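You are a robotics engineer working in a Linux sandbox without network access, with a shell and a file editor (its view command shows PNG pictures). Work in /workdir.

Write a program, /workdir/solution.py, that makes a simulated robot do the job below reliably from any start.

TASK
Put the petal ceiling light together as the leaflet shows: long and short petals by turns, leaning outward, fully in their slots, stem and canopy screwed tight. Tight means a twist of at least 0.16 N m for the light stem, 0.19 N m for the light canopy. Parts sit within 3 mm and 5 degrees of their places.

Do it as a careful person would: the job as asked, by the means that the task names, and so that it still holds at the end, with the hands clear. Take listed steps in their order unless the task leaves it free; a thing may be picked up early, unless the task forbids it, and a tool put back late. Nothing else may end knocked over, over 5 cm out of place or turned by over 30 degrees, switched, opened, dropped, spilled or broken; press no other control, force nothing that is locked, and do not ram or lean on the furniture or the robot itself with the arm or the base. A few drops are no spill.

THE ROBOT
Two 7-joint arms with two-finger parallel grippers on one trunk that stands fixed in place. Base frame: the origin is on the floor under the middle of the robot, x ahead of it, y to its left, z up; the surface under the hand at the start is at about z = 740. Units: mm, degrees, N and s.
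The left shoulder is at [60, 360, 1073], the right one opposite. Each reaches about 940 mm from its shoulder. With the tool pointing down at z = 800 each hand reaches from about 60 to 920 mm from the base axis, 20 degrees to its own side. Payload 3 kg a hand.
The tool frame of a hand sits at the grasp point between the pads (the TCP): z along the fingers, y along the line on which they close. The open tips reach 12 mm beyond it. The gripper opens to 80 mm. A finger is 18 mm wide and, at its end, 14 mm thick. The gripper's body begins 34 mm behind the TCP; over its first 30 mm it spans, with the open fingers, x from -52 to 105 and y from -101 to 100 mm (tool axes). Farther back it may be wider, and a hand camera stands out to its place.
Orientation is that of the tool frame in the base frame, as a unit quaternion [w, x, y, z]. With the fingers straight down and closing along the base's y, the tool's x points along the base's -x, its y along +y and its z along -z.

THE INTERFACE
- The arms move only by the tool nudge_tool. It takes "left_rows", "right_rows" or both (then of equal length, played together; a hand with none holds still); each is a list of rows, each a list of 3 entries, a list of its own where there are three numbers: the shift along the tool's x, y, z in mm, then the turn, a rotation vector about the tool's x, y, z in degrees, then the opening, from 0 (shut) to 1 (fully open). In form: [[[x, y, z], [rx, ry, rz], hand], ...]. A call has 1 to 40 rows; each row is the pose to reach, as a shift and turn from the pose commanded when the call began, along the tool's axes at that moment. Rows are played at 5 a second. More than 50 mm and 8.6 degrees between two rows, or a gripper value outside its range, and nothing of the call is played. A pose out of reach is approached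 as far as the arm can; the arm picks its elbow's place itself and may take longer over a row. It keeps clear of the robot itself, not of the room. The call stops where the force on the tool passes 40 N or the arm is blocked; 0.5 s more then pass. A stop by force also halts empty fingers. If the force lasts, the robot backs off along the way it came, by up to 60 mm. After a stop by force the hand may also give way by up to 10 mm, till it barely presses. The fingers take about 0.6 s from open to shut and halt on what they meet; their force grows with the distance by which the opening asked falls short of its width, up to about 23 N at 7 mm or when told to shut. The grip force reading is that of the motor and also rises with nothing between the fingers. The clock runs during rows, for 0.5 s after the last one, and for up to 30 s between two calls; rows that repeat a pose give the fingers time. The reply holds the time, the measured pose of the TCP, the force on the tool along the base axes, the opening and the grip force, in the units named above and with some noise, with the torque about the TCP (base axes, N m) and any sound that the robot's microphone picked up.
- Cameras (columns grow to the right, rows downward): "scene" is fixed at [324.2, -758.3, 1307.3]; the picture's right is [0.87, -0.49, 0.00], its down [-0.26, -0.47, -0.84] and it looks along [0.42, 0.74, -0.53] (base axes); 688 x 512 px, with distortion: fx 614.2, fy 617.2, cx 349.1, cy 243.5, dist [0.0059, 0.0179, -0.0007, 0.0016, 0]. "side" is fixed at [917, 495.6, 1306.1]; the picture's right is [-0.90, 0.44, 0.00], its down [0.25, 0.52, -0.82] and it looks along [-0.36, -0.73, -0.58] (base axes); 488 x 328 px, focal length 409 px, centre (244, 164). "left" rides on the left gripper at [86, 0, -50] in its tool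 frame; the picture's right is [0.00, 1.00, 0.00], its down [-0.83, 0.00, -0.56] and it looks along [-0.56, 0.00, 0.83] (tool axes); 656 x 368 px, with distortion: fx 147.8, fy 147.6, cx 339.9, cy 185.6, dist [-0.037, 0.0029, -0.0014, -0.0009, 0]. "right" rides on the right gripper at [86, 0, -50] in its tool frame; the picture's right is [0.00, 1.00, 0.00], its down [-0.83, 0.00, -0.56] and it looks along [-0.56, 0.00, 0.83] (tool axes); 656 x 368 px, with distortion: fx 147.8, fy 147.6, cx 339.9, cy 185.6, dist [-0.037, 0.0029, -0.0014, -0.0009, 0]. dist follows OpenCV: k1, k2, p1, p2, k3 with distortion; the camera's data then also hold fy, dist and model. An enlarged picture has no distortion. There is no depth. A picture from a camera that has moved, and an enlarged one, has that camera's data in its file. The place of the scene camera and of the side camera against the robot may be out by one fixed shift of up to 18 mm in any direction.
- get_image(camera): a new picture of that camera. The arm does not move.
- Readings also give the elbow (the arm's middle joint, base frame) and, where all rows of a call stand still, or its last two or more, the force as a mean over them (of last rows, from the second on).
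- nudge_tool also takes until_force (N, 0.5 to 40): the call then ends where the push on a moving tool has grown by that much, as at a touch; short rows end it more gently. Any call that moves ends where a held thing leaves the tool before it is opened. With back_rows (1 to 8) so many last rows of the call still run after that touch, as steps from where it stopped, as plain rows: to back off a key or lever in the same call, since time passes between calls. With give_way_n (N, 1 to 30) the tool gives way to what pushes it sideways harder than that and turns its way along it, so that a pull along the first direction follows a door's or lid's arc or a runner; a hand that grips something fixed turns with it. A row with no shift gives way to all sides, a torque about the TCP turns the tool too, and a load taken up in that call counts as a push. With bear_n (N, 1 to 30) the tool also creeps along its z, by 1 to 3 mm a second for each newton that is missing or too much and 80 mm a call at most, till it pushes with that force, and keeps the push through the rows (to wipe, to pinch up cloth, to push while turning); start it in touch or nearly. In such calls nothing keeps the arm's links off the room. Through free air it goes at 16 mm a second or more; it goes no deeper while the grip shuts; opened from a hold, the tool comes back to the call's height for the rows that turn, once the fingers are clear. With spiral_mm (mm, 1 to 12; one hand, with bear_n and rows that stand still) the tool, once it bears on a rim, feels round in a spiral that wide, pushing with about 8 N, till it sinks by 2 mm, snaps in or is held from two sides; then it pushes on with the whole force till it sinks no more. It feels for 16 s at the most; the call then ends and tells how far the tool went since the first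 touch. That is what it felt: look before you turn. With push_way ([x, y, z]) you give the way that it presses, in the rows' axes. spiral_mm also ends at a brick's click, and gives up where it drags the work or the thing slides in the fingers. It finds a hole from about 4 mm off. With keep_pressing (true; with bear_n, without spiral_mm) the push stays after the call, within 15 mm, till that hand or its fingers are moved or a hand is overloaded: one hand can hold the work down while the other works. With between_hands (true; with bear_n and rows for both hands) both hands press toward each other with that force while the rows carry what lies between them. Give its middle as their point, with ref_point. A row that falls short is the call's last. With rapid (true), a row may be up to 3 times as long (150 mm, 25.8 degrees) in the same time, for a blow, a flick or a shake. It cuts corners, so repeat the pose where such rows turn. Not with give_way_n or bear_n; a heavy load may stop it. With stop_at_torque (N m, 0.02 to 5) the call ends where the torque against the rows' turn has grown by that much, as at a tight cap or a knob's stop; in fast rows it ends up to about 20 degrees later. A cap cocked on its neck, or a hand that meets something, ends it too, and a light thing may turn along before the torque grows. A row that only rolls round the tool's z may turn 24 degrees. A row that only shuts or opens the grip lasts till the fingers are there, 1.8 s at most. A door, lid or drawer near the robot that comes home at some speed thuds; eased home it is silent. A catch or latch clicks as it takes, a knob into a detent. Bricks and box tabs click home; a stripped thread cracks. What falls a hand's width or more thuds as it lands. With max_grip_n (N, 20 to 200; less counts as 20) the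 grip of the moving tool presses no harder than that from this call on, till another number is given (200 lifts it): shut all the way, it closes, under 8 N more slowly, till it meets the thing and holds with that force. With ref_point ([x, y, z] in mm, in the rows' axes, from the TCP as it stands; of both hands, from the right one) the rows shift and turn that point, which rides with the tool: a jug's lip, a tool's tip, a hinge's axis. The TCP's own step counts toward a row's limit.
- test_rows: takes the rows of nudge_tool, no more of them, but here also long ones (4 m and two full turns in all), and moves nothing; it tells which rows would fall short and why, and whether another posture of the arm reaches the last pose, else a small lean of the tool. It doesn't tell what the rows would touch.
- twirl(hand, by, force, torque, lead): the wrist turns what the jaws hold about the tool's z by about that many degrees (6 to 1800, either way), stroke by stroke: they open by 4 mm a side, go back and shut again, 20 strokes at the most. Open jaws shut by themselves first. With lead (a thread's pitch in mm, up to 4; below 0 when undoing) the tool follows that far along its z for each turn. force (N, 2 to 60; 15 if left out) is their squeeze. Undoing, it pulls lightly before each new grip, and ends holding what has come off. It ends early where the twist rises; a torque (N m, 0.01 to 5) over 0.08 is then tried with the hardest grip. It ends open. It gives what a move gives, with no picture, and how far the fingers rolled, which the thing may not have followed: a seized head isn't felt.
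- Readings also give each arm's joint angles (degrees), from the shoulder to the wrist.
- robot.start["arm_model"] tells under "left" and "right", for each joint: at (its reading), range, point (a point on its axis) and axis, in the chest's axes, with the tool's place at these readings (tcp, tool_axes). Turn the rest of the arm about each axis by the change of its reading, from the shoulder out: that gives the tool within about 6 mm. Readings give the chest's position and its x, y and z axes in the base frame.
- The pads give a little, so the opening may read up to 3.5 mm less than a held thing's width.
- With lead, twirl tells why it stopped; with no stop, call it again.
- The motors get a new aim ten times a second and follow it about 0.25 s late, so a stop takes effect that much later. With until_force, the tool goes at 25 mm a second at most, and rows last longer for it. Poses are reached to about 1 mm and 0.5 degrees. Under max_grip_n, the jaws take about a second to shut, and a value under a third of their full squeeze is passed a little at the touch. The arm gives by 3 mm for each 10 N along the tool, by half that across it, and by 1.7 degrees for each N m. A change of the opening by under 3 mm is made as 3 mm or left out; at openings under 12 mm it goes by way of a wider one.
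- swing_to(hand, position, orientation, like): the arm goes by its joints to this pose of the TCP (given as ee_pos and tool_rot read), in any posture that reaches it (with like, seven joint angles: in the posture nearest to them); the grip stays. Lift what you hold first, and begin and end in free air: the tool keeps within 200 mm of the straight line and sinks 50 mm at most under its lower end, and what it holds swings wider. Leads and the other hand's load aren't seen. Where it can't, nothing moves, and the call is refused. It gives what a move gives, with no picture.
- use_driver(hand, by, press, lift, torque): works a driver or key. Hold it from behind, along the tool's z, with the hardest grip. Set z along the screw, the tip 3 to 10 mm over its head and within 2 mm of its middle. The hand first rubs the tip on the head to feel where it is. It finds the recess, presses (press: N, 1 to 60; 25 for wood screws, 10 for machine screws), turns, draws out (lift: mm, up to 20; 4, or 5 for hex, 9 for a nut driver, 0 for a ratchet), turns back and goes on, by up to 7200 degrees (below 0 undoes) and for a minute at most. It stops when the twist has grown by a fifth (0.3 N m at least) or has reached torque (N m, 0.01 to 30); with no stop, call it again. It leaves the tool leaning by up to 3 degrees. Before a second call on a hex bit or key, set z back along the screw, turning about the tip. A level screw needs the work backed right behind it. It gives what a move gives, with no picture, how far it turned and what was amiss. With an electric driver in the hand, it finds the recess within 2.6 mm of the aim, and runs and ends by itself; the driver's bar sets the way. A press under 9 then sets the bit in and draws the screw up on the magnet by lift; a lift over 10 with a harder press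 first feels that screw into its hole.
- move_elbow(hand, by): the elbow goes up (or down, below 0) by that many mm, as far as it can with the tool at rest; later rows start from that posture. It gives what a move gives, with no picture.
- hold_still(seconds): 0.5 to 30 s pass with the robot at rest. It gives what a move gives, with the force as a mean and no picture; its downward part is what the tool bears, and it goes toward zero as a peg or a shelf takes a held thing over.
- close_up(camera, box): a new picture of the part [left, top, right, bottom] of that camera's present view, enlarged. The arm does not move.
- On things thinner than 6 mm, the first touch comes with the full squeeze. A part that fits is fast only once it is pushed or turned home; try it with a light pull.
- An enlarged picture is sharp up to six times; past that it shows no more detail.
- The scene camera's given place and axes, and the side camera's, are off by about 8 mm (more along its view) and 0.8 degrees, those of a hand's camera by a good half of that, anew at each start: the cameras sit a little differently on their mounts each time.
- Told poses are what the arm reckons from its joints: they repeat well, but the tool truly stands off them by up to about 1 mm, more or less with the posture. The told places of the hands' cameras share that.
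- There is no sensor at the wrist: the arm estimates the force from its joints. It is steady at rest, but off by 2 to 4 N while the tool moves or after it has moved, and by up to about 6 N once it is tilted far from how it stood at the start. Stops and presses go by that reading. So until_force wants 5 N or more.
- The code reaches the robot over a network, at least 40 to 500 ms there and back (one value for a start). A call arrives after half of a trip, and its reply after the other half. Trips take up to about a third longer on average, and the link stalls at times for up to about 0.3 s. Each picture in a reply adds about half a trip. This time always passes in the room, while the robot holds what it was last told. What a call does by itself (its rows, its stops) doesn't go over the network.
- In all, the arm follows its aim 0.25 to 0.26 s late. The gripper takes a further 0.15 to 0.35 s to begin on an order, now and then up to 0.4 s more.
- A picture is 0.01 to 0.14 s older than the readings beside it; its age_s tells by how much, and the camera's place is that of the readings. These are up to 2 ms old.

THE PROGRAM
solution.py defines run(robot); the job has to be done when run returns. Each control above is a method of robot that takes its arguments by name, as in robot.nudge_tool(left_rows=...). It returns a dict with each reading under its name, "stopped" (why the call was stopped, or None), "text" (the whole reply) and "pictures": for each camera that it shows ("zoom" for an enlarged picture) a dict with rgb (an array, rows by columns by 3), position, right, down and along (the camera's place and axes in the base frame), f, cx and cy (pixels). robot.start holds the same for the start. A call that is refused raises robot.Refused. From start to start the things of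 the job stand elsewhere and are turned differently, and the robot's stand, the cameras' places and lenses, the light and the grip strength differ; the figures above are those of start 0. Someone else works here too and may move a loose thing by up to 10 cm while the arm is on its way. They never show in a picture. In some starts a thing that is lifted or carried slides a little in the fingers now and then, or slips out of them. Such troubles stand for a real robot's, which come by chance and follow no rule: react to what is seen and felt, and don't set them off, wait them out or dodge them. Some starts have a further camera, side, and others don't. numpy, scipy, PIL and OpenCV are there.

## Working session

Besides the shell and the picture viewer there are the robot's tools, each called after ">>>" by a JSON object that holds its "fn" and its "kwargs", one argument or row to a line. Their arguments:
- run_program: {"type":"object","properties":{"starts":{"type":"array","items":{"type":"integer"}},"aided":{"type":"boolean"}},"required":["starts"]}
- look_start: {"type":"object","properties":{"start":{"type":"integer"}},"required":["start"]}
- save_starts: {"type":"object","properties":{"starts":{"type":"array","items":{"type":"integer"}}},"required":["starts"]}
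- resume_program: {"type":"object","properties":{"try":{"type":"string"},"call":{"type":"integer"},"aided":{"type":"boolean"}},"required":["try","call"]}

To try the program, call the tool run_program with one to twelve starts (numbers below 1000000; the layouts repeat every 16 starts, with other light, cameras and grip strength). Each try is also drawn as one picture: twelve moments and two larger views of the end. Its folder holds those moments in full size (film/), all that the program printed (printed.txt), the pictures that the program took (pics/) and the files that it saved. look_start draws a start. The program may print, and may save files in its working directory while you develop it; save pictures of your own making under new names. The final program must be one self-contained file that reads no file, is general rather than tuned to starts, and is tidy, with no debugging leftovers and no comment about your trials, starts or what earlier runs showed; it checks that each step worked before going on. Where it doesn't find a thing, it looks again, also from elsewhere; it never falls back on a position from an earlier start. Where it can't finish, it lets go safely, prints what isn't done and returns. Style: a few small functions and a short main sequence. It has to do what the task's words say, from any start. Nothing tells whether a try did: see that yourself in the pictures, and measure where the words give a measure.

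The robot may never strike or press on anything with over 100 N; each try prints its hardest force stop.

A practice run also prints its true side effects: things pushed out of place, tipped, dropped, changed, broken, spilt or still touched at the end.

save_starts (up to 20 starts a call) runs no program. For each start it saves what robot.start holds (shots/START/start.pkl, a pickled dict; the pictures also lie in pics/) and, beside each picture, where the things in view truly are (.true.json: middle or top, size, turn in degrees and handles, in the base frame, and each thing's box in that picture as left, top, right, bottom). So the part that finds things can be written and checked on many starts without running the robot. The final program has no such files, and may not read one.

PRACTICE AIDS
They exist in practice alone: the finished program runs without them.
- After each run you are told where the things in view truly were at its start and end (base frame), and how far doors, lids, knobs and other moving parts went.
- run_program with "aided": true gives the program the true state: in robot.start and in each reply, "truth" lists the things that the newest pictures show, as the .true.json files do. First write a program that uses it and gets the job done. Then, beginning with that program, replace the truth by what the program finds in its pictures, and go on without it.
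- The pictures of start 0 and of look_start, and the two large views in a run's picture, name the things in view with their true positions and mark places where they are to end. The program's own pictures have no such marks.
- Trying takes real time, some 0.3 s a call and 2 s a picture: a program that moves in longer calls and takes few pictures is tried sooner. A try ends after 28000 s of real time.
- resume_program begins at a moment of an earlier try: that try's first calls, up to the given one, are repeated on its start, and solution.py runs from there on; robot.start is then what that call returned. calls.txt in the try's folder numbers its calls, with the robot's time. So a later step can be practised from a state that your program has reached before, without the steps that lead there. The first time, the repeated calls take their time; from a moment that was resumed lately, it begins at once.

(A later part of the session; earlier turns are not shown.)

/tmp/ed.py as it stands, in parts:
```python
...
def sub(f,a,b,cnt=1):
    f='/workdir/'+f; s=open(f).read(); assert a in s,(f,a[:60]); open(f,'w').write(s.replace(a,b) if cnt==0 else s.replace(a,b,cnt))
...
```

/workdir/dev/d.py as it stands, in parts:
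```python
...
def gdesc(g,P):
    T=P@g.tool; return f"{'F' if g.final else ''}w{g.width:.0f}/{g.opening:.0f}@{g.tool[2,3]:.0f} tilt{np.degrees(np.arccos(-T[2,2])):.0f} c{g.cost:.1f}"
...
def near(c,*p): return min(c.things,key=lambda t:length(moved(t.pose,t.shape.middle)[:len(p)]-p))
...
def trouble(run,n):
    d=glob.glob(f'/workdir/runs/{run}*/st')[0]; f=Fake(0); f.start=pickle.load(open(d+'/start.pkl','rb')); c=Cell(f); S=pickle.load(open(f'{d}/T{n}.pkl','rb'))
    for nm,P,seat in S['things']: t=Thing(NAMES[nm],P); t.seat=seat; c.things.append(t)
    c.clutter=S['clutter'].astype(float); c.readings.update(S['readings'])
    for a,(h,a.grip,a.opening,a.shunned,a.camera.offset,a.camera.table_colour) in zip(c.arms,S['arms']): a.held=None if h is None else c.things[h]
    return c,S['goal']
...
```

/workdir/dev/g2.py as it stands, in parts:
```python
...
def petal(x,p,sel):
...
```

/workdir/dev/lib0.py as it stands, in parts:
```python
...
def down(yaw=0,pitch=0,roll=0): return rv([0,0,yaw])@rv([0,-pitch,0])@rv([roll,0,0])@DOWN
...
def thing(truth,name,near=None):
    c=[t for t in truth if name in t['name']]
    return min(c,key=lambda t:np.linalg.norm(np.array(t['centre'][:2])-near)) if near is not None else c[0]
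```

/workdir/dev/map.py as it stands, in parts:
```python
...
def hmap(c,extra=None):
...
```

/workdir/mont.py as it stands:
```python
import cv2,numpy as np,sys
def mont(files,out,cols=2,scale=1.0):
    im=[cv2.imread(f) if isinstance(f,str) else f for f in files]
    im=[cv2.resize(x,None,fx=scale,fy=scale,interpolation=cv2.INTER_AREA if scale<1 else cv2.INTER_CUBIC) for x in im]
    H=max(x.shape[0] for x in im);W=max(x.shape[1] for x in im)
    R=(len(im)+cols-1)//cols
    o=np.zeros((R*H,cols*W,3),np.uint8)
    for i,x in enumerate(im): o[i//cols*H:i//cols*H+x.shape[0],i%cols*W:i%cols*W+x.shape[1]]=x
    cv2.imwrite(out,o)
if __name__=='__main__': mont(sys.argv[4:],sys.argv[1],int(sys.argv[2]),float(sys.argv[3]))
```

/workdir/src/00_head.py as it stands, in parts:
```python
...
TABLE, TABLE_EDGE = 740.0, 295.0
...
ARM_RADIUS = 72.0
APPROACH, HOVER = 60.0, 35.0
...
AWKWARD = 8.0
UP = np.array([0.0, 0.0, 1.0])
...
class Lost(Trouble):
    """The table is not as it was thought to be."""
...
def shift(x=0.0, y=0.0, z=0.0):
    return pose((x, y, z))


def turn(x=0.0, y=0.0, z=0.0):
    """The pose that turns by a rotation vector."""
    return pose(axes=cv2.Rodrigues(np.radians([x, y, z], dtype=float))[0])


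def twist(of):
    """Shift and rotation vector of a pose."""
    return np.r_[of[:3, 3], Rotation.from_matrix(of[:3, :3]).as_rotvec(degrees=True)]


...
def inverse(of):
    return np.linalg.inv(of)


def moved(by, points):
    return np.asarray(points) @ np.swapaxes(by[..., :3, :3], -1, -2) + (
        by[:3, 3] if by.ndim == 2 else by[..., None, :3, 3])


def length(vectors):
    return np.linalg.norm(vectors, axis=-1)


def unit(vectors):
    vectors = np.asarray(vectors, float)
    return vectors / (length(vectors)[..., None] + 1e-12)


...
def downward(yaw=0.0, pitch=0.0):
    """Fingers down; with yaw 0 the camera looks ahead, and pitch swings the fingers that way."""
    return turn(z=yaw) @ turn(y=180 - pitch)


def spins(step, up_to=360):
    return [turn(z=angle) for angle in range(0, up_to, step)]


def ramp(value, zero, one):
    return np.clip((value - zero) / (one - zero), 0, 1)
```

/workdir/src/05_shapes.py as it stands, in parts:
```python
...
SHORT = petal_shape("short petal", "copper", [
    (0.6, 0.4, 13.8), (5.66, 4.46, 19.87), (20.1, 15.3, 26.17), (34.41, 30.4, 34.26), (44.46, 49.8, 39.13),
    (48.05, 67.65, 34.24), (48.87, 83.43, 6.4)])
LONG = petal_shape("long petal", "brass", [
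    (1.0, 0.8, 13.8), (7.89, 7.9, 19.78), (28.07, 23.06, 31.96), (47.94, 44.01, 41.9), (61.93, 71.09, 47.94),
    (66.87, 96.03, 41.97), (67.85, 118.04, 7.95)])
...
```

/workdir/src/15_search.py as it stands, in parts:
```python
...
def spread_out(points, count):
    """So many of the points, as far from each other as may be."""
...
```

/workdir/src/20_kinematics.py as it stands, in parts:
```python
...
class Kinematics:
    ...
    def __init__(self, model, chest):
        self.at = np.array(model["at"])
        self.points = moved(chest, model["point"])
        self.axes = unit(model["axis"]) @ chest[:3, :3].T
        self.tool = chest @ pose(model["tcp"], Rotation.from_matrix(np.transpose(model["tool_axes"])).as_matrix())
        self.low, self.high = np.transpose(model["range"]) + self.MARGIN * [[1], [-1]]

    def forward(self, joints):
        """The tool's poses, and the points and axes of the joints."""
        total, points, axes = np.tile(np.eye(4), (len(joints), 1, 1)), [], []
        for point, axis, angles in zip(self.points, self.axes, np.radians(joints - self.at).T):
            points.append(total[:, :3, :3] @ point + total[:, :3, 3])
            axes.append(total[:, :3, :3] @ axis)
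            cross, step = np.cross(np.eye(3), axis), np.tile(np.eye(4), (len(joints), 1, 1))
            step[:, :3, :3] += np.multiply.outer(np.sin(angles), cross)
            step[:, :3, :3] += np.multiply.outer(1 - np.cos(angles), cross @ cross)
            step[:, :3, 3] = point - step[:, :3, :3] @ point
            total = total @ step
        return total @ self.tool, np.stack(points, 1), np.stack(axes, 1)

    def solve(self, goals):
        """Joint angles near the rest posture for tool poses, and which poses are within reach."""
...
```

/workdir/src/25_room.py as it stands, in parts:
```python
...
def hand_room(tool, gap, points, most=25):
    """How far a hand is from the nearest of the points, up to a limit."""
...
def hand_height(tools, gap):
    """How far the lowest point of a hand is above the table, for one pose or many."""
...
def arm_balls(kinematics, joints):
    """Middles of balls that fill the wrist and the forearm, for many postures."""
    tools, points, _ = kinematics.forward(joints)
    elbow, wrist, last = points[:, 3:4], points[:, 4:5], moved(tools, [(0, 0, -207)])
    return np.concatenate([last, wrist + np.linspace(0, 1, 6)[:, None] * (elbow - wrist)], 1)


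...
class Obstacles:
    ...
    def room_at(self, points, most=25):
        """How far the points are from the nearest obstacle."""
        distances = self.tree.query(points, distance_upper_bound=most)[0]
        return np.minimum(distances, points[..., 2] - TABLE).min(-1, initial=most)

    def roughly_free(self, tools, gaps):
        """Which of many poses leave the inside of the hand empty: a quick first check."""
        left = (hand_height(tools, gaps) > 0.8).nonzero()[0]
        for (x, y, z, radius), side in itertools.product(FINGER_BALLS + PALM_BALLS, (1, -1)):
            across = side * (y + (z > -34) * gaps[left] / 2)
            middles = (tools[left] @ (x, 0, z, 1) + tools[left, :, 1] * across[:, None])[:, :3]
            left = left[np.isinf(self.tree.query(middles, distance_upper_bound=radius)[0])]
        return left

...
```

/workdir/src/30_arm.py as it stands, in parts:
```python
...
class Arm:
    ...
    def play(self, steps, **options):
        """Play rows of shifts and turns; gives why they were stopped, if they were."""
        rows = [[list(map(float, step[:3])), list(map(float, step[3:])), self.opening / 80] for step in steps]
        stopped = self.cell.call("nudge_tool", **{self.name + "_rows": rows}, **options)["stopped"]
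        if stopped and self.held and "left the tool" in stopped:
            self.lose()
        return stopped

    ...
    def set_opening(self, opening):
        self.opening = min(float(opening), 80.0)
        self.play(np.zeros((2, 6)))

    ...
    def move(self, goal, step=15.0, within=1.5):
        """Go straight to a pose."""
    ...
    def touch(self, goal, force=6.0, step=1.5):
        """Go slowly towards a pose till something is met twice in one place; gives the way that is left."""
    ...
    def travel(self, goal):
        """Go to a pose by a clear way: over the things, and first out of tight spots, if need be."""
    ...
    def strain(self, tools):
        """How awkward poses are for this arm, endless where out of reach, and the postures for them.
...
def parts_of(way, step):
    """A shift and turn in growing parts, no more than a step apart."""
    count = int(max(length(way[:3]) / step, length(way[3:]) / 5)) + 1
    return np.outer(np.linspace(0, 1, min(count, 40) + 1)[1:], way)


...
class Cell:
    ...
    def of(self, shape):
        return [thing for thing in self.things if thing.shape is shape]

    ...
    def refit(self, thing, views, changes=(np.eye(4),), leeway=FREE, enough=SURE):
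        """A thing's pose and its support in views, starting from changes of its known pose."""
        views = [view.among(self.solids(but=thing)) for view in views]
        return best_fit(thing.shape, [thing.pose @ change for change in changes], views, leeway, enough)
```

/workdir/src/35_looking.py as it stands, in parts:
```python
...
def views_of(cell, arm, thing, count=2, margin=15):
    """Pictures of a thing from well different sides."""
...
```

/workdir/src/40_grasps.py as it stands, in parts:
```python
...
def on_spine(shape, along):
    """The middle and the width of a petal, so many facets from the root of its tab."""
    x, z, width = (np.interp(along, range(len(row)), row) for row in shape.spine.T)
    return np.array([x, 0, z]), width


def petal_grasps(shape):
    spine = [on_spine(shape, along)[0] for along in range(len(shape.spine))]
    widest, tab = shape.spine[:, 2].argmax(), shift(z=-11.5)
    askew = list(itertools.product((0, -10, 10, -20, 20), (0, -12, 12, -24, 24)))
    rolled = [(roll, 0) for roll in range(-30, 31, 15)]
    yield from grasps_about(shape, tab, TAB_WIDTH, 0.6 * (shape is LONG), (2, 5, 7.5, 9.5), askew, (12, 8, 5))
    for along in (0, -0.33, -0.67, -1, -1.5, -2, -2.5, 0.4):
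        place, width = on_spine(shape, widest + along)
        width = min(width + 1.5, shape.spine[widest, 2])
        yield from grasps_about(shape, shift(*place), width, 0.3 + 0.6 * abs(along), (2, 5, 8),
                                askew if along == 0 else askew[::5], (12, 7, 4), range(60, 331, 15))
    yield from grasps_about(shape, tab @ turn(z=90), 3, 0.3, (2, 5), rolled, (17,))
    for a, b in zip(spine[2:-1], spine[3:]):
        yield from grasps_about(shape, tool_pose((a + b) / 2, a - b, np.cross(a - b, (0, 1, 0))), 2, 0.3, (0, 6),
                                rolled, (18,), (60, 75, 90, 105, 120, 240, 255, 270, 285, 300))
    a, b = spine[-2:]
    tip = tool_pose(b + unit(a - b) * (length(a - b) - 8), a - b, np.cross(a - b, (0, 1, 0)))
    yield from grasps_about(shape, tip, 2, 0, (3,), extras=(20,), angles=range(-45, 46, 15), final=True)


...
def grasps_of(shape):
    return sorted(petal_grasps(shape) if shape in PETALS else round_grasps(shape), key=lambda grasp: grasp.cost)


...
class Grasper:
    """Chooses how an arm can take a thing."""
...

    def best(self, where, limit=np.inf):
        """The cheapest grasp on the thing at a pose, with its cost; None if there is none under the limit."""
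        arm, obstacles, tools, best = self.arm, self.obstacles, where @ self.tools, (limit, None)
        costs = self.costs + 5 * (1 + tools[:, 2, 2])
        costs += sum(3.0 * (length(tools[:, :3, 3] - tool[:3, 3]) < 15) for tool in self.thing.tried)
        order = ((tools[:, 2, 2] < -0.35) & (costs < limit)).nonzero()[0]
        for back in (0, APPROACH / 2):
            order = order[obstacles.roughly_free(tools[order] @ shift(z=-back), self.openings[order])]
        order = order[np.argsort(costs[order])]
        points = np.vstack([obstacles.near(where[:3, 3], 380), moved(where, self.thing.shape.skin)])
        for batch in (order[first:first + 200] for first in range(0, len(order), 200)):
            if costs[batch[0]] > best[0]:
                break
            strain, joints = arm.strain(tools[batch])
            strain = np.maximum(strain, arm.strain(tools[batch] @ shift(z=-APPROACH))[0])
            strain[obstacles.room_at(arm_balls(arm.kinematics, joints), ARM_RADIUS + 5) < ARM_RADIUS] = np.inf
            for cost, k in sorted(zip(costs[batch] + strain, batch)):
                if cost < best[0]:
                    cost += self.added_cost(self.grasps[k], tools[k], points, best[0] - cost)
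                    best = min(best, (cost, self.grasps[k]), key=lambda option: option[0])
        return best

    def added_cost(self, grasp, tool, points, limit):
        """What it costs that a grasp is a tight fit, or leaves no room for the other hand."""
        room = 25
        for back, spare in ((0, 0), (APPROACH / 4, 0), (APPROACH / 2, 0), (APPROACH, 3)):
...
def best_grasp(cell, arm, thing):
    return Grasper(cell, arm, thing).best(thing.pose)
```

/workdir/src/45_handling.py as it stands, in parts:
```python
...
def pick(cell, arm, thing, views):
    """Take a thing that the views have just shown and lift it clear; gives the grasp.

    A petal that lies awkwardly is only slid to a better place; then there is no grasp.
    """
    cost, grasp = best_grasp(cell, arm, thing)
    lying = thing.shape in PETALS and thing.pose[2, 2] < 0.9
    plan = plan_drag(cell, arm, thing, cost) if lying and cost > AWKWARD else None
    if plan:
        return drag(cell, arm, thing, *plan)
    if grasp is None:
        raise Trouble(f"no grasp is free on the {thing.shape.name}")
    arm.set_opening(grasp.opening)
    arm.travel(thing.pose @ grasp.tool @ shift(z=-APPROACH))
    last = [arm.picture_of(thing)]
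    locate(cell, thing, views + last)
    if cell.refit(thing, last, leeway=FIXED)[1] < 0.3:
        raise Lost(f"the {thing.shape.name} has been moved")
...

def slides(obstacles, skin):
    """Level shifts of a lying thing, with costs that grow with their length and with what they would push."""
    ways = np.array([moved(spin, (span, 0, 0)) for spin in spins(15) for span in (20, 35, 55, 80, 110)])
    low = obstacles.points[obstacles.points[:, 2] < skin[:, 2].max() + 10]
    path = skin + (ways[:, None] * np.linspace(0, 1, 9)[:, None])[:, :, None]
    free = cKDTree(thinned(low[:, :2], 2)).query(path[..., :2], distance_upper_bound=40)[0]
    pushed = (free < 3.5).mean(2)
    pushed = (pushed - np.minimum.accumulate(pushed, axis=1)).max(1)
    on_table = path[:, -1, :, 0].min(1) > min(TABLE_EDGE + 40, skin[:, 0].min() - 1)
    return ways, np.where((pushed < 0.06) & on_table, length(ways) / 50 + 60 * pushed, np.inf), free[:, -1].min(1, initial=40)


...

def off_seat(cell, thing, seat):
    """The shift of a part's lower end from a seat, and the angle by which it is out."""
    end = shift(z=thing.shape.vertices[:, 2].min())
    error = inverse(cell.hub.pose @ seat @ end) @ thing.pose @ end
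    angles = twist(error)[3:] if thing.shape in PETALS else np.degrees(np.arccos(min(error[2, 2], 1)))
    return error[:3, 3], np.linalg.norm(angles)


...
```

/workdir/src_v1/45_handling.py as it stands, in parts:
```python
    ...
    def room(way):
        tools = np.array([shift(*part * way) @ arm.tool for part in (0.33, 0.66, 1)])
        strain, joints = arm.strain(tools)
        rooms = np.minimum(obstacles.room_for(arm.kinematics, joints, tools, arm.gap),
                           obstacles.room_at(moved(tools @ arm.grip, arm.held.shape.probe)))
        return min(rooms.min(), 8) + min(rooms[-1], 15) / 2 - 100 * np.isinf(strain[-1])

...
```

View /workdir/v/a.png

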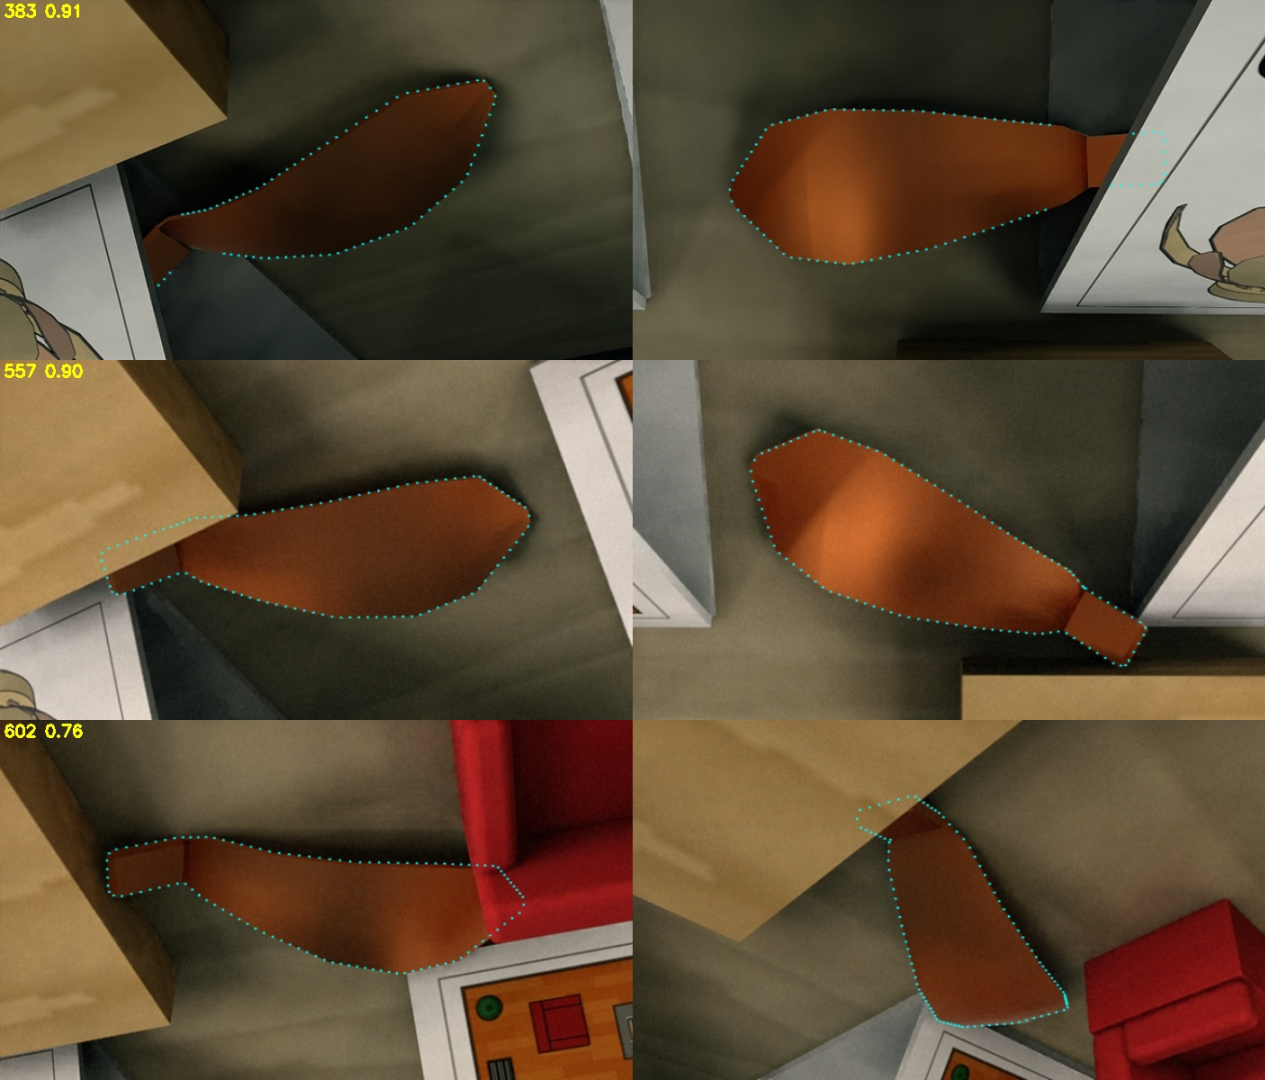

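```bash
cd /workdir/dev; cat ed.py; cat t15.py t16.py; cp -r ../src ../src_v2
cat > p.py <<'E'
from ed import *
import re
s=open('/workdir/src/45_handling.py').read()
a=s.index('def slides('); b=s.index('def off_seat(')
open('/workdir/src/45_handling.py','w').write(s[:a].rstrip('\n')+'\n\n\n')
open('/workdir/src/48_mounting.py','w').write('# ---------------------------------------------------------------- mounting the parts\n\n'+s[b:])
open('/workdir/src/46_dragging.py','w').write('''# ---------------------------------------------------------------- dragging a petal out of a tight spot

Drag = collections.namedtuple("Drag", "tool opening way poses")
WAYS = np.array([spin[:3, 0] for spin in spins(15)])
SPANS = np.arange(6, 109, 6)


def finger_spots(thing):
    """Spots from which a fingertip takes a lying petal along: spot, direction, risk of slipping, edge's normal.

    Beside an edge it hooks the petal. On its back it holds best where the petal rises ahead of it.
    """
    skin = moved(thing.pose, thing.shape.skin)

    def tops(places):
        return np.where(length(skin[:, :2] - places[..., None, :2]) < 9, skin[:, 2], TABLE).max(-1)

    for along in (1, 2, 2.5, 3, 3.5, 4, 5, 5.5, 6, 6.4, 6.8):
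        spot = moved(thing.pose, on_spine(thing.shape, along)[0])
        spot[2] = min(tops(spot), spot[2] + 3)
        for way, rise in zip(WAYS, tops(spot + 6 * WAYS) - tops(spot)):
            if rise > -0.5:
                yield spot, way, 0.2 + ramp(rise, 1.2, 0), np.zeros(3)
    flat = skin * (1, 1, 0) + (TABLE + 2) * UP
    tree, around = cKDTree(flat), (flat[::5, None] + 9 * WAYS).reshape(-1, 3)
    for spot in spread_out(around[tree.query(around)[0] > 8.7], 24):
        inwards = unit(flat[tree.query(spot)[1]] - spot)
        for way in WAYS[WAYS @ inwards > 0.6]:
            yield spot, way, 0, inwards


def trailing(obstacles, thing, spots, ways, pressed):
    """How a lying thing moves, span by span, as spots on it are led along ways, and how hard it meets others.

    It swings as takes the least work, which is not at all where it is pressed down.
    """
    points, rows = moved(thing.pose, spread_out(thing.shape.skin, 50)), np.arange(len(spots))
    angles = np.linspace(-9, 9, 7)
    swings = shifts(spots)[:, None] @ [turn(z=angle) for angle in angles] @ shifts(-spots)[:, None]
    moves = [shifts(0 * spots)]
    overlaps = [np.full(len(spots), obstacles.overlap(points))]
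    for _ in SPANS:
        options = (shifts(SPANS[0] * ways) @ moves[-1])[:, None] @ swings
        places = moved(options, points)
        overlap = obstacles.overlap(places)
        work = length(places - moved(moves[-1], points)[:, None]).mean(-1) + 2 * overlap + np.outer(pressed, 10 * abs(angles))
        moves.append(options[rows, work.argmin(1)])
        overlaps.append(overlap[rows, work.argmin(1)])
    pushes = np.maximum.accumulate(overlaps - np.minimum.accumulate(overlaps))
    return np.stack(moves, 1), pushes[1:].T


@functools.cache
def fingertips():
    """Many tool poses with the lowest corner of a finger at the origin, and their openings."""
    leans = np.random.default_rng(0).uniform((0, -60, -24), (360, 60, 24), (5000, 3))
    turns = np.array([downward(yaw, pitch) @ turn(x=roll) for yaw, pitch, roll in leans])
    openings = np.resize([0.0, 0.0, 80.0], len(turns))
    corners = np.c_[np.sign(turns[:, 2, :2]) * np.c_[np.full(len(turns), 9), 14 + openings / 2], np.full(len(turns), -12)]
    return turns @ shifts(corners), openings


def finger_poses(arm, obstacles, spot):
    """The ways in which an arm can put a fingertip on a spot: tool poses, openings and costs, easiest first."""
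    tools, openings = fingertips()
    tools = shift(*spot) @ tools
    left = obstacles.roughly_free(tools, openings + 4)
    costs = arm.strain(tools[left])[0] + 4 * (1 + tools[left, 2, 2]) + openings[left] / 80
    order = np.argsort(costs)[:np.isfinite(costs).sum()]
    return tools[left[order]], openings[left[order]], costs[order]


def finger_path(arm, obstacles, poses, way, own):
    """The easiest of a fingertip's poses that has room all along a way, and from its own points at first."""
    tools, openings, costs = poses
    left = np.arange(len(tools))
    for part in (1, 0.5):
        left = left[obstacles.roughly_free(shift(*way * part) @ tools[left], openings[left] + 4)]
    for k in itertools.islice((k for k in left if hand_room(tools[k], openings[k], own) > 0), 12):
        path = [shift(*way * part) for part in np.linspace(0, 1, 7)] + [shift(z=HOVER), shift(*way + HOVER * UP)]
        if arm.room(obstacles, path @ tools[k], gap=openings[k]).min() > 1.2:
            return tools[k], openings[k], costs[k]
    return None


def plan_drag(cell, arm, thing, limit):
    """A drag after which a lying petal is easier to take, or at least lies more in the open; None if in vain."""
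    graspers, skin = [Grasper(cell, each, thing) for each in cell.arms], moved(thing.pose, thing.shape.skin)
    obstacles, best, ends = graspers[0].obstacles, (limit, None), []
    spots, ways, slips, normals = map(np.array, zip(*finger_spots(thing)))
    moves, pushes = trailing(obstacles, thing, spots, ways, slips > 0)
    hooked = np.einsum("nsij,nj,ni->ns", moves[:, 1:, :3, :3], normals, ways) > 0.45
    points = moved(moves[:, 1:] @ thing.pose, thing.shape.probe[::8])
    possible = (hooked | (slips[:, None] > 0)) & (pushes < 3) & (points[..., 0].min(-1) > min(TABLE_EDGE + 40, skin[:, 0].min()))
    costs = np.where(np.logical_and.accumulate(possible, 1), SPANS / 50 + np.outer(slips, SPANS) / 15 + pushes, np.inf)
    above = points.mean(2) + 60 * UP
    prospects = 8 * ramp(obstacles.tree.query(above)[0], 115, 40) + length(above[..., :2] - (450, 0)) / 10
    prospects += 2 * ramp(obstacles.tree.query(points, distance_upper_bound=25)[0], 25, 0).mean(-1)
    prospects += 15 - np.median(prospects)
    poses_at = functools.cache(lambda spot: finger_poses(arm, obstacles, spot))
    for n, k in zip(*np.unravel_index(np.argsort((costs + 0.5 * prospects).ravel()), costs.shape)):
        if len(ends) < 80 and costs[n, k] + 4.5 < best[0] and all(length(points[n, k] - end).max() > 10 for end in ends):
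            path = finger_path(arm, obstacles, poses_at(tuple(spots[n])), SPANS[k] * ways[n], skin[:0 if slips[n] else None])
            if path:
                ends.append(points[n, k])
                tool, opening, cost = path
                after = min(prospects[n, k], best[0] - costs[n, k] - cost + 1)
                for grasper in graspers:
                    after = grasper.best(moves[n, k + 1] @ thing.pose, after)[0]
                plan = Drag(tool, opening, SPANS[k] * ways[n], moves[n, k + 1::-1] @ thing.pose)
                best = min(best, (costs[n, k] + cost + after, plan), key=lambda option: option[0])
    return best[1]


def drag(cell, arm, thing, plan):
    """Slide a petal with a fingertip, pressing if it is on the petal's back, and see where it came to."""
    arm.set_opening(plan.opening)
    arm.travel(shift(z=HOVER) @ plan.tool)
    arm.move(shift(z=25) @ plan.tool, within=0.5)
    arm.touch(plan.tool, force=5, step=2)
    start, options, stopped = arm.tool, {"until_force": 9}, None
    if hand_height(start, plan.opening) > 3.5:
        options = {"bear_n": 5, "push_way": (-start[2, :3]).tolist()}
        stopped = arm.play(np.zeros((5, 6)), **options)
    for part in parts_of(np.r_[plan.way, 0, 0, 0], 20)[:, :3]:
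        rest = (start[:3, 3] + part - arm.tool[:3, 3]) * (1, 1, "until_force" in options)
        stopped = stopped or arm.play(parts_of(np.r_[rest @ start[:3, :3], 0, 0, 0], 2), **options)
    arm.move(shift(z=HOVER) @ arm.tool, step=5)
    before, thing.pose = thing.pose, plan.poses[0]
    views = views_of(cell, arm, thing, margin=20 + length(plan.way) / 2)
    swings = [turn(z=angle) for angle in (0, 18, -18)]
    guesses = [shift(*middle) @ swing @ shift(*-middle) @ where for swing in swings
               for where, middle in zip(plan.poses, moved(plan.poses, thing.shape.middle[None])[:, 0])]
    thing.pose, support = cell.refit(thing, views, inverse(thing.pose) @ guesses)
    if support < 0.5:
        thing.pose = before
        raise Lost(f"the {thing.shape.name} is not seen after it was dragged")


''')
sub('00_head','def turn(x','''def shifts(places):
    out = np.tile(np.eye(4), (len(places), 1, 1))
    out[:, :3, 3] = places
    return out


def turn(x''')
sub('25_room','    def roughly_free(','''    def overlap(self, points):
        """About how many of the points touch an obstacle."""
        return ramp(self.tree.query(points, distance_upper_bound=6)[0], 5.5, 3).sum(-1)

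    def roughly_free(''')
sub('45_handling','return drag(cell, arm, thing, *plan)','return drag(cell, arm, thing, plan)')
E
python3 p.py
cat > t18.py <<'E'
from d import *
from map import hmap
ims=[]
for run,n,xy in(('023_start53',339,(881,158)),('023_start55',521,(864,274)),('023_start61',579,(861,174))):
    c,_=trouble(run,n); th=near(c,*xy); arm=c.arms[1]; th.tried=[]; arm.shunned=[]
    im=hmap(c); P0=moved(th.pose,th.shape.middle)
    for it in range(4):
        cost,g=best_grasp(c,arm,th); print(run,it,moved(th.pose,th.shape.middle),cost,g and gdesc(g,th.pose))
        if cost<AWKWARD: break
        t=time.time(); p=plan_drag(c,arm,th,cost); print('  t',round(time.time()-t),p and (p.way,p.opening,p.tool[:3,3],p.tool[:3,2],hand_height(p.tool,p.opening).round(1),twist(p.poses[0]@inverse(th.pose))[5].round()))
        if not p: break
        th.pose=p.poses[0]; col=[(0,0,255),(0,160,0),(255,0,255),(0,0,0)][it]
        cv2.polylines(im,[cv2.convexHull(np.int32((700,1050)-moved(th.pose,th.shape.skin)[:,1::-1]))],True,col)
        a=np.int32((700,1050)-p.tool[1::-1,3]); cv2.arrowedLine(im,tuple(a.tolist()),tuple((a-p.way[1::-1]).astype(int).tolist()),col)
    u,v=int(700-P0[1]),int(1050-P0[0]); ims.append(cv2.resize(im[max(0,v-130):v+230,u-170:u+170],(500,530)))
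cv2.imwrite('/workdir/v/a.png',np.hstack(ims))
E
time python3 t18.py
```

```text
import re
def sub(f,a,b,cnt=1):
    f='/workdir/'+f; s=open(f).read(); assert a in s,(f,a[:60]); open(f,'w').write(s.replace(a,b) if cnt==0 else s.replace(a,b,cnt))
def fn(f,name,new):
    """replace def name (top-level or method) by new text"""
    f='/workdir/'+f; s=open(f).read(); m=re.search(r'^( *)def '+name+r'\(',s,re.M); assert m,(f,name); ind=m.group(1)
    e=re.search(r'\n\n+(?= {0,%d}[^ \n])'%len(ind),s[m.start():]); end=m.start()+e.start() if e else len(s.rstrip('\n'))
    if not new.strip(): 
        s=s[:m.start()]+s[end:].lstrip('\n')
    else: s=s[:m.start()]+new.strip('\n')+s[end:]
    open(f,'w').write(s)
from d import *
ims=[]
for lay in map(int,sys.argv[1:]):
    H=pickle.load(open(f'/workdir/data/hard{lay}.pkl','rb'))
    if not H: continue
    V,tr,_=load(lay+16)
    for _,K,i in H:
        sh,P=NAMES[K[i][0]],K[i][1]; m=moved(P,sh.middle)
        v=max(V,key=lambda v:v.shows(moved(P,sh.probe)).mean()*(v.pose[2,3]-m[2])/length(v.pose[:3,3]-m)**2)
        g=np.mgrid[:330,:330]*.7; pts=np.dstack([m[0]+115-g[0],m[1]+115-g[1],np.full((330,330),752.)])
        u=v.project(pts).astype(np.float32); im=cv2.remap(v.rgb[...,::-1],u,None,cv2.INTER_CUBIC); im=np.ascontiguousarray(im)
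        for p in moved(P,sh.edges[:,0])[::5]: cv2.circle(im,(int((m[1]+115-p[1])/.7),int((m[0]+115-p[0])/.7)),0,(255,255,0))
        cv2.putText(im,f'{lay} {m.round().astype(int)}',(3,15),0,.5,(0,255,255),2); ims.append(im)
mont(ims,'/workdir/v/a.png',5,1)
from d import *
import cProfile,pstats
def hard(lay,i=0):
    _,K,k=pickle.load(open(f'/workdir/data/hard{lay}.pkl','rb'))[i]; c=fake(lay); c.things=[Thing(NAMES[n],P) for n,P in K]; return c,c.things[k]
if __name__=='__main__':
    c,th=hard(0); grasps_of(SHORT)
    pr=cProfile.Profile(); pr.enable()
    for t in c.of(SHORT)+c.of(LONG)[:2]:
      for a in c.arms: t0=time.time(); r=best_grasp(c,a,t); print(r[0],time.time()-t0)
    pr.disable(); pstats.Stats(pr).sort_stats('cumtime').print_stats(14)
023_start53 0 [881.17 158.26 747.53] inf NoneTraceback (most recent call last):
  File "/workdir/dev/p.py", line 147, in <module>
    sub('00_head','def turn(x','''def shifts(places):
    ~~~^^^^^^^^^^^^^^^^^^^^^^^^^^^^^^^^^^^^^^^^^^^^^^
        out = np.tile(np.eye(4), (len(places), 1, 1))
        ^^^^^^^^^^^^^^^^^^^^^^^^^^^^^^^^^^^^^^^^^^^^^
    ...<3 lines>...
    
    
    def turn(x''')
    ^^^^^^^^^^^^^^
  File "/workdir/dev/ed.py", line 3, in sub
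    f='/workdir/'+f; s=open(f).read(); assert a in s,(f,a[:60]); open(f,'w').write(s.replace(a,b) if cnt==0 else s.replace(a,b,cnt))
                       ~~~~^^^
FileNotFoundError: [Errno 2] No such file or directory: '/workdir/00_head'
Traceback (most recent call last):
  File "/workdir/dev/t18.py", line 10, in <module>
    t=time.time(); p=plan_drag(c,arm,th,cost); print('  t',round(time.time()-t),p and (p.way,p.opening,p.tool[:3,3],p.tool[:3,2],hand_height(p.tool,p.opening).round(1),twist(p.poses[0]@inverse(th.pose))[5].round()))
                     ~~~~~~~~~^^^^^^^^^^^^^^^
  File "/workdir/src/46_dragging.py", line 91, in plan_drag
    moves, pushes = trailing(obstacles, thing, spots, ways, slips > 0)
                    ~~~~~~~~^^^^^^^^^^^^^^^^^^^^^^^^^^^^^^^^^^^^^^^^^^
  File "/workdir/src/46_dragging.py", line 39, in trailing
    swings = shifts(spots)[:, None] @ [turn(z=angle) for angle in angles] @ shifts(-spots)[:, None]
             ^^^^^^
NameError: name 'shifts' is not defined. Did you mean: 'shift'?

real	0m4.073s
user	0m4.023s
sys	0m0.100s
```

```bash
cd /workdir/dev; cat >> ed.py <<'E'
_sub,_fn=sub,fn
def _p(f): return f if '/' in f else f'src/{f}.py'
def sub(f,*a): _sub(_p(f),*a)
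def fn(f,*a): _fn(_p(f),*a)
E
cat > p.py <<'E'
from ed import *
sub('00_head','def turn(x','''def shifts(places):
    out = np.tile(np.eye(4), (len(places), 1, 1))
    out[:, :3, 3] = places
    return out


def turn(x''')
sub('25_room','    def roughly_free(','''    def overlap(self, points):
        """About how many of the points touch an obstacle."""
        return ramp(self.tree.query(points, distance_upper_bound=6)[0], 5.5, 3).sum(-1)

    def roughly_free(''')
sub('45_handling','return drag(cell, arm, thing, *plan)','return drag(cell, arm, thing, plan)')
E
python3 p.py; time python3 t18.py
```

```text
023_start53 0 [881.17 158.26 747.53] inf None
  t 40 (array([-24.,   0.,   0.]), np.float64(80.0), array([846.46, 113.03, 776.44]), array([ 0.28, -0.37, -0.89]), np.float64(17.6), np.float64(0.0))
023_start53 1 [857.17 158.26 747.53] 8.995024828478996 w39/51@47 tilt10 c2.4
  t 38 None
023_start55 0 [864.01 274.09 746.91] inf None
  t 43 (array([ 4.24, -4.24,  0.  ]), np.float64(0.0), array([827.61, 298.4 , 754.97]), array([ 0.  ,  0.11, -0.99]), np.float64(2.0), np.float64(9.0))
023_start55 1 [870.42 273.65 746.91] 8.07492354630299 w36/48@28 tilt10 c0.9
  t 42 None
023_start61 0 [861.   174.16 746.23] inf None
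  t 31 (array([-15.59,  -9.  ,   0.  ]), np.float64(0.0), array([852.88, 146.34, 761.88]), array([ 0.4 , -0.  , -0.92]), np.float64(4.5), np.float64(-0.0))
023_start61 1 [845.41 165.16 746.23] inf None
  t 50 (array([-31.18, -18.  ,   0.  ]), np.float64(0.0), array([865.84, 195.95, 772.86]), array([ 0.27,  0.18, -0.95]), np.float64(15.9), np.float64(-0.0))
023_start61 2 [814.23 147.16 746.23] 6.136877117993398 w39/51@40 tilt14 c0.5
real	4m8.285s
user	4m1.851s
sys	0m6.563s
```

View /workdir/v/a.png

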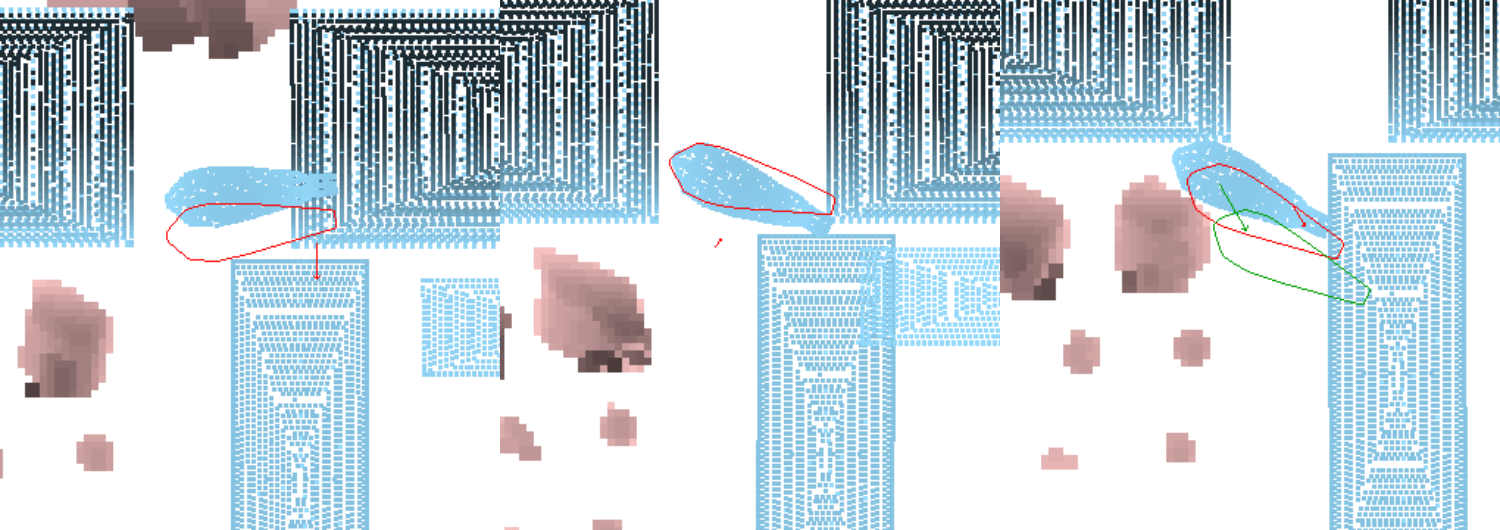

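```bash
cd /workdir/dev; cat > p.py <<'E'
from ed import *
sub('25_room','''    def overlap(self, points):
        """About how many of the points touch an obstacle."""
        return ramp(self.tree.query(points, distance_upper_bound=6)[0], 5.5, 3).sum(-1)
''','''    def depths_about(self, place, top):
        """A function that tells how deep points near a place lie, seen from above, in what is below a height."""
        def cells(points):
            return tuple(np.moveaxis((points - place + 280)[..., :2].astype(int), -1, 0))

        low, free = self.near(place, 275), np.ones((560, 560), bool)
        free[cells(low[low[:, 2] < top])] = False
        depth = ndimage.distance_transform_edt(ndimage.distance_transform_edt(free) < 6) - 5
        return lambda points: np.maximum(depth[cells(points)], 0)
''')
fn('46_dragging','trailing','''def trailing(obstacles, thing, spots, ways, pressed):
    """How a lying thing moves, span by span, as spots on it are led along ways, and how far it pushes others.

    It swings as takes the least work, which is not at all where it is pressed down.
    """
    points, rows = moved(thing.pose, spread_out(thing.shape.skin, 60)), np.arange(len(spots))
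    depths_of, angles = obstacles.depths_about(points.mean(0), points[:, 2].max() + 10), np.linspace(-9, 9, 9)
    swings = shifts(spots)[:, None] @ [turn(z=angle) for angle in angles] @ shifts(-spots)[:, None]
    moves, pushes, allowed = [shifts(0 * spots)], [], np.tile(depths_of(points), (len(spots), 1))
    for _ in SPANS:
        options = (shifts(SPANS[0] * ways) @ moves[-1])[:, None] @ swings
        places = moved(options, points)
        depths = depths_of(places)
        push = (depths - allowed[:, None]).max(-1)
        work = length(places - moved(moves[-1], points)[:, None]).mean(-1) + 3 * push + np.outer(pressed, 10 * abs(angles))
        moves.append(options[rows, work.argmin(1)])
        pushes.append(push[rows, work.argmin(1)])
        allowed = np.minimum(allowed, depths[rows, work.argmin(1)])
    return np.stack(moves, 1), np.maximum.accumulate(pushes).T''')
sub('46_dragging','(pushes < 3)','(pushes < 6)')
sub('46_dragging','/ 15 + pushes, np.inf','/ 15 + pushes / 2, np.inf')
sub('40_grasps','''0.3 + 0.6 * abs(along), (2, 5, 8),
                                askew if along == 0 else askew[::5], (12, 7, 4), range(60, 331, 15))''','''0.3 + 0.6 * abs(along), (2, 5, 8), askew,
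                                (12, 7, 4), range(60, 331, 15))''')
fn('40_grasps','best','''    def best(self, where, limit=np.inf):
        """The cheapest grasp on the thing at a pose, with its cost; None if there is none under the limit."""
        arm, obstacles, best = self.arm, self.obstacles, (limit, None)
        sinking, places = self.tools[:, :3, 2] @ where[2, :3], moved(where, self.tools[:, :3, 3])
        costs = self.costs + 5 * (1 + sinking) + sum(3.0 * (length(places - tool[:3, 3]) < 15) for tool in self.thing.tried)
        order = ((sinking < -0.35) & (costs < limit)).nonzero()[0]
        points = np.vstack([obstacles.near(where[:3, 3], 380), moved(where, self.thing.shape.skin)])
        for batch in np.split(order[np.argsort(costs[order])], 300 * np.arange(1, 12) ** 2):
            batch = batch[costs[batch] < best[0]]
            for back in (0, APPROACH / 2):
                batch = batch[obstacles.roughly_free(where @ self.tools[batch] @ shift(z=-back), self.openings[batch])]
            for part in np.split(batch, range(200, len(batch), 200)):
                tools = where @ self.tools[part[costs[part] < best[0]]]
                for cost, k, tool in sorted(zip(costs[part[:len(tools)]] + self.strain(tools), part, tools)):
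                    if cost < best[0]:
                        cost += self.added_cost(self.grasps[k], tool, points, best[0] - cost)
                        best = min(best, (cost, self.grasps[k]), key=lambda option: option[0])
        return best

    def strain(self, tools):
        if len(tools) == 0:
            return np.zeros(0)
        strain, joints = self.arm.strain(tools)
        strain[self.obstacles.room_at(arm_balls(self.arm.kinematics, joints), ARM_RADIUS + 5) < ARM_RADIUS] = np.inf
        return np.maximum(strain, self.arm.strain(tools @ shift(z=-APPROACH))[0])''')
E
python3 p.py; cat > t19.py <<'E'
from d import *
t=time.time(); print(len(grasps_of(SHORT)),len(grasps_of(LONG)),time.time()-t)
for run,n,xy in(('023_start53',339,(881,158)),('023_start55',521,(864,274)),('023_start61',579,(861,174))):
    c,_=trouble(run,n); th=near(c,*xy); arm=c.arms[1]; th.tried=[]; arm.shunned=[]
    t=time.time(); G=Grasper(c,arm,th); t1=time.time(); cost,g=G.best(th.pose); print(run,cost,g and gdesc(g,th.pose),t1-t,time.time()-t1)
    for th in c.of(LONG)[:2]:
        t=time.time(); cost,g=best_grasp(c,c.arms[0],th); print('  ',cost,g and gdesc(g,th.pose),time.time()-t)
import cProfile,pstats
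th=near(c,*xy)
pr=cProfile.Profile(); pr.enable(); p=plan_drag(c,arm,th,np.inf); pr.disable(); pstats.Stats(pr).sort_stats('cumtime').print_stats(12)
E
python3 t19.py | cut -c1-150
```

```text
36624 30369 3.0594210624694824
023_start53 inf None 0.15043282508850098 0.2120521068572998
   inf None 0.3783872127532959
   0.11061125168552953 Fw2/22@107 tilt6 c0.1 0.25557756423950195
023_start55 8.93828802599564 w36/48@28 tilt10 c1.9 0.1837310791015625 0.31586527824401855
   7.704924467684257 w13/25@-15 tilt11 c2.3 0.36379146575927734
   7.215837233672355 w48/60@70 tilt17 c2.1 0.3753080368041992
023_start61 inf None 0.14559316635131836 0.2946937084197998
   5.855837622168521 w13/25@-14 tilt15 c1.5 0.28479456901550293
   5.6916254506956605 w13/25@-9 tilt5 c1.5 0.472625732421875
         44010735 function calls (44010733 primitive calls) in 62.491 seconds

   Ordered by: cumulative time
   List reduced from 261 to 12 due to restriction <12>

   ncalls  tottime  percall  cumtime  percall filename:lineno(function)
        1    0.205    0.205   62.491   62.491 /workdir/src/46_dragging.py:86(plan_drag)
      639    0.124    0.000   47.680    0.075 /workdir/src/46_dragging.py:73(finger_path)
     1555    0.035    0.000   44.575    0.029 /workdir/src/30_arm.py:107(room)
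     2006    2.585    0.001   38.805    0.019 /workdir/src/20_kinematics.py:29(solve)
    39877    8.836    0.000   29.657    0.001 /workdir/src/20_kinematics.py:16(forward)
     1559    0.106    0.000   15.422    0.010 /workdir/src/25_room.py:82(room_for)
       26    0.147    0.006   10.272    0.395 /workdir/src/40_grasps.py:128(best)
      451    0.016    0.000    9.675    0.021 /workdir/src/30_arm.py:164(strain)
      312    0.008    0.000    8.251    0.026 /workdir/src/40_grasps.py:147(strain)
    17352    6.859    0.000    8.094    0.000 /workdir/src/25_room.py:11(hand_room)
```

```bash
cd /workdir/dev; cat > p.py <<'E'
from ed import *
fn('20_kinematics','forward','''    def forward(self, joints):
        """The tool's poses, and the points and axes of the joints."""
        angles = np.radians(joints - self.at).T[..., None, None]
        steps = np.eye(4) + np.sin(angles) * self.screws + (1 - np.cos(angles)) * (self.screws @ self.screws)
        totals = np.stack(list(itertools.accumulate(steps, np.matmul)), 1)
        lines = totals[..., :3, :] @ self.lines
        return totals[:, -1] @ self.tool, lines[..., 0], lines[..., 1]''')
sub('20_kinematics','''        self.tool = chest''','''        self.lines = np.dstack([np.c_[self.points, np.ones(7)], np.c_[self.axes, np.zeros(7)]])
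        self.screws = np.array([[np.r_[np.c_[np.cross(np.eye(3), axis), np.cross(point, axis)], np.zeros((1, 4))]]
                                for point, axis in zip(self.points, self.axes)])
        self.tool = chest''')
fn('46_dragging','finger_path','''def finger_path(arm, obstacles, poses, way, own):
    """The easiest of a fingertip's poses that has room all along a way, and from its own points at first."""
    tools, openings, costs = poses
    left, points = np.arange(len(tools)), obstacles.near(tools[0, :3, 3] + way / 2, 260) if len(tools) else None
    path = np.array([shift(*way * part) for part in (1, 0, 0.5, 0.17, 0.33, 0.67, 0.83)] + [shift(z=HOVER), shift(*way + HOVER * UP)])
    for move in path[[0, 2]]:
        left = left[obstacles.roughly_free(move @ tools[left], openings[left] + 4)]
    for k in itertools.islice((k for k in left if hand_room(tools[k], openings[k], own) > 0), 20):
        if all(hand_room(tool, openings[k], points, 2) > 1.2 for tool in path @ tools[k]) and \\
                arm.room(obstacles, path @ tools[k], gap=openings[k]).min() > 1.2:
            return tools[k], openings[k], costs[k]
    return None''')
E
python3 p.py; python3 - <<'E'
from d import *
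c,_=trouble('023_start53',339); a=c.arms[1]; print(a.kinematics.forward(a.joints[None])[0][0]-a.tool)
t=time.time(); [a.kinematics.solve(a.tool) for _ in range(20)]; print((time.time()-t)/20)
t=time.time(); a.kinematics.solve([a.tool]*1000); print(time.time()-t)
E
time python3 t18.py
```

```text
[[ 0.    0.   -0.   -0.12]
 [ 0.    0.    0.    1.47]
 [-0.   -0.   -0.   -0.44]
 [ 0.    0.    0.    0.  ]]
0.0036028385162353515
0.08104538917541504
023_start53 0 [881.17 158.26 747.53] inf None
  t 11 (array([-24.,   0.,   0.]), np.float64(0.0), array([879.27, 195.28, 774.26]), array([ 0.66,  0.03, -0.75]), np.float64(16.9), np.float64(0.0))
023_start53 1 [857.17 158.26 747.53] 8.995024828479012 w39/51@47 tilt10 c2.4
  t 9 None
023_start55 0 [864.01 274.09 746.91] 8.938288025995636 w36/48@28 tilt10 c1.9
  t 8 None
023_start61 0 [861.   174.16 746.23] inf None
  t 9 (array([-42.,   0.,   0.]), np.float64(80.0), array([856.1 ,  88.95, 770.35]), array([ 0.37, -0.33, -0.87]), np.float64(1.7), np.float64(-31.0))
023_start61 1 [839.06 170.24 746.23] inf None
  t 23 (array([-52.16, -13.98,   0.  ]), np.float64(0.0), array([800.51, 163.38, 758.58]), array([ 0.14,  0.15, -0.98]), np.float64(4.9), np.float64(-0.0))
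023_start61 2 [786.9  156.26 746.23] 6.977787850331704 w37/44@34 tilt1 c1.0
real	1m8.403s
user	1m8.380s
sys	0m0.192s
```

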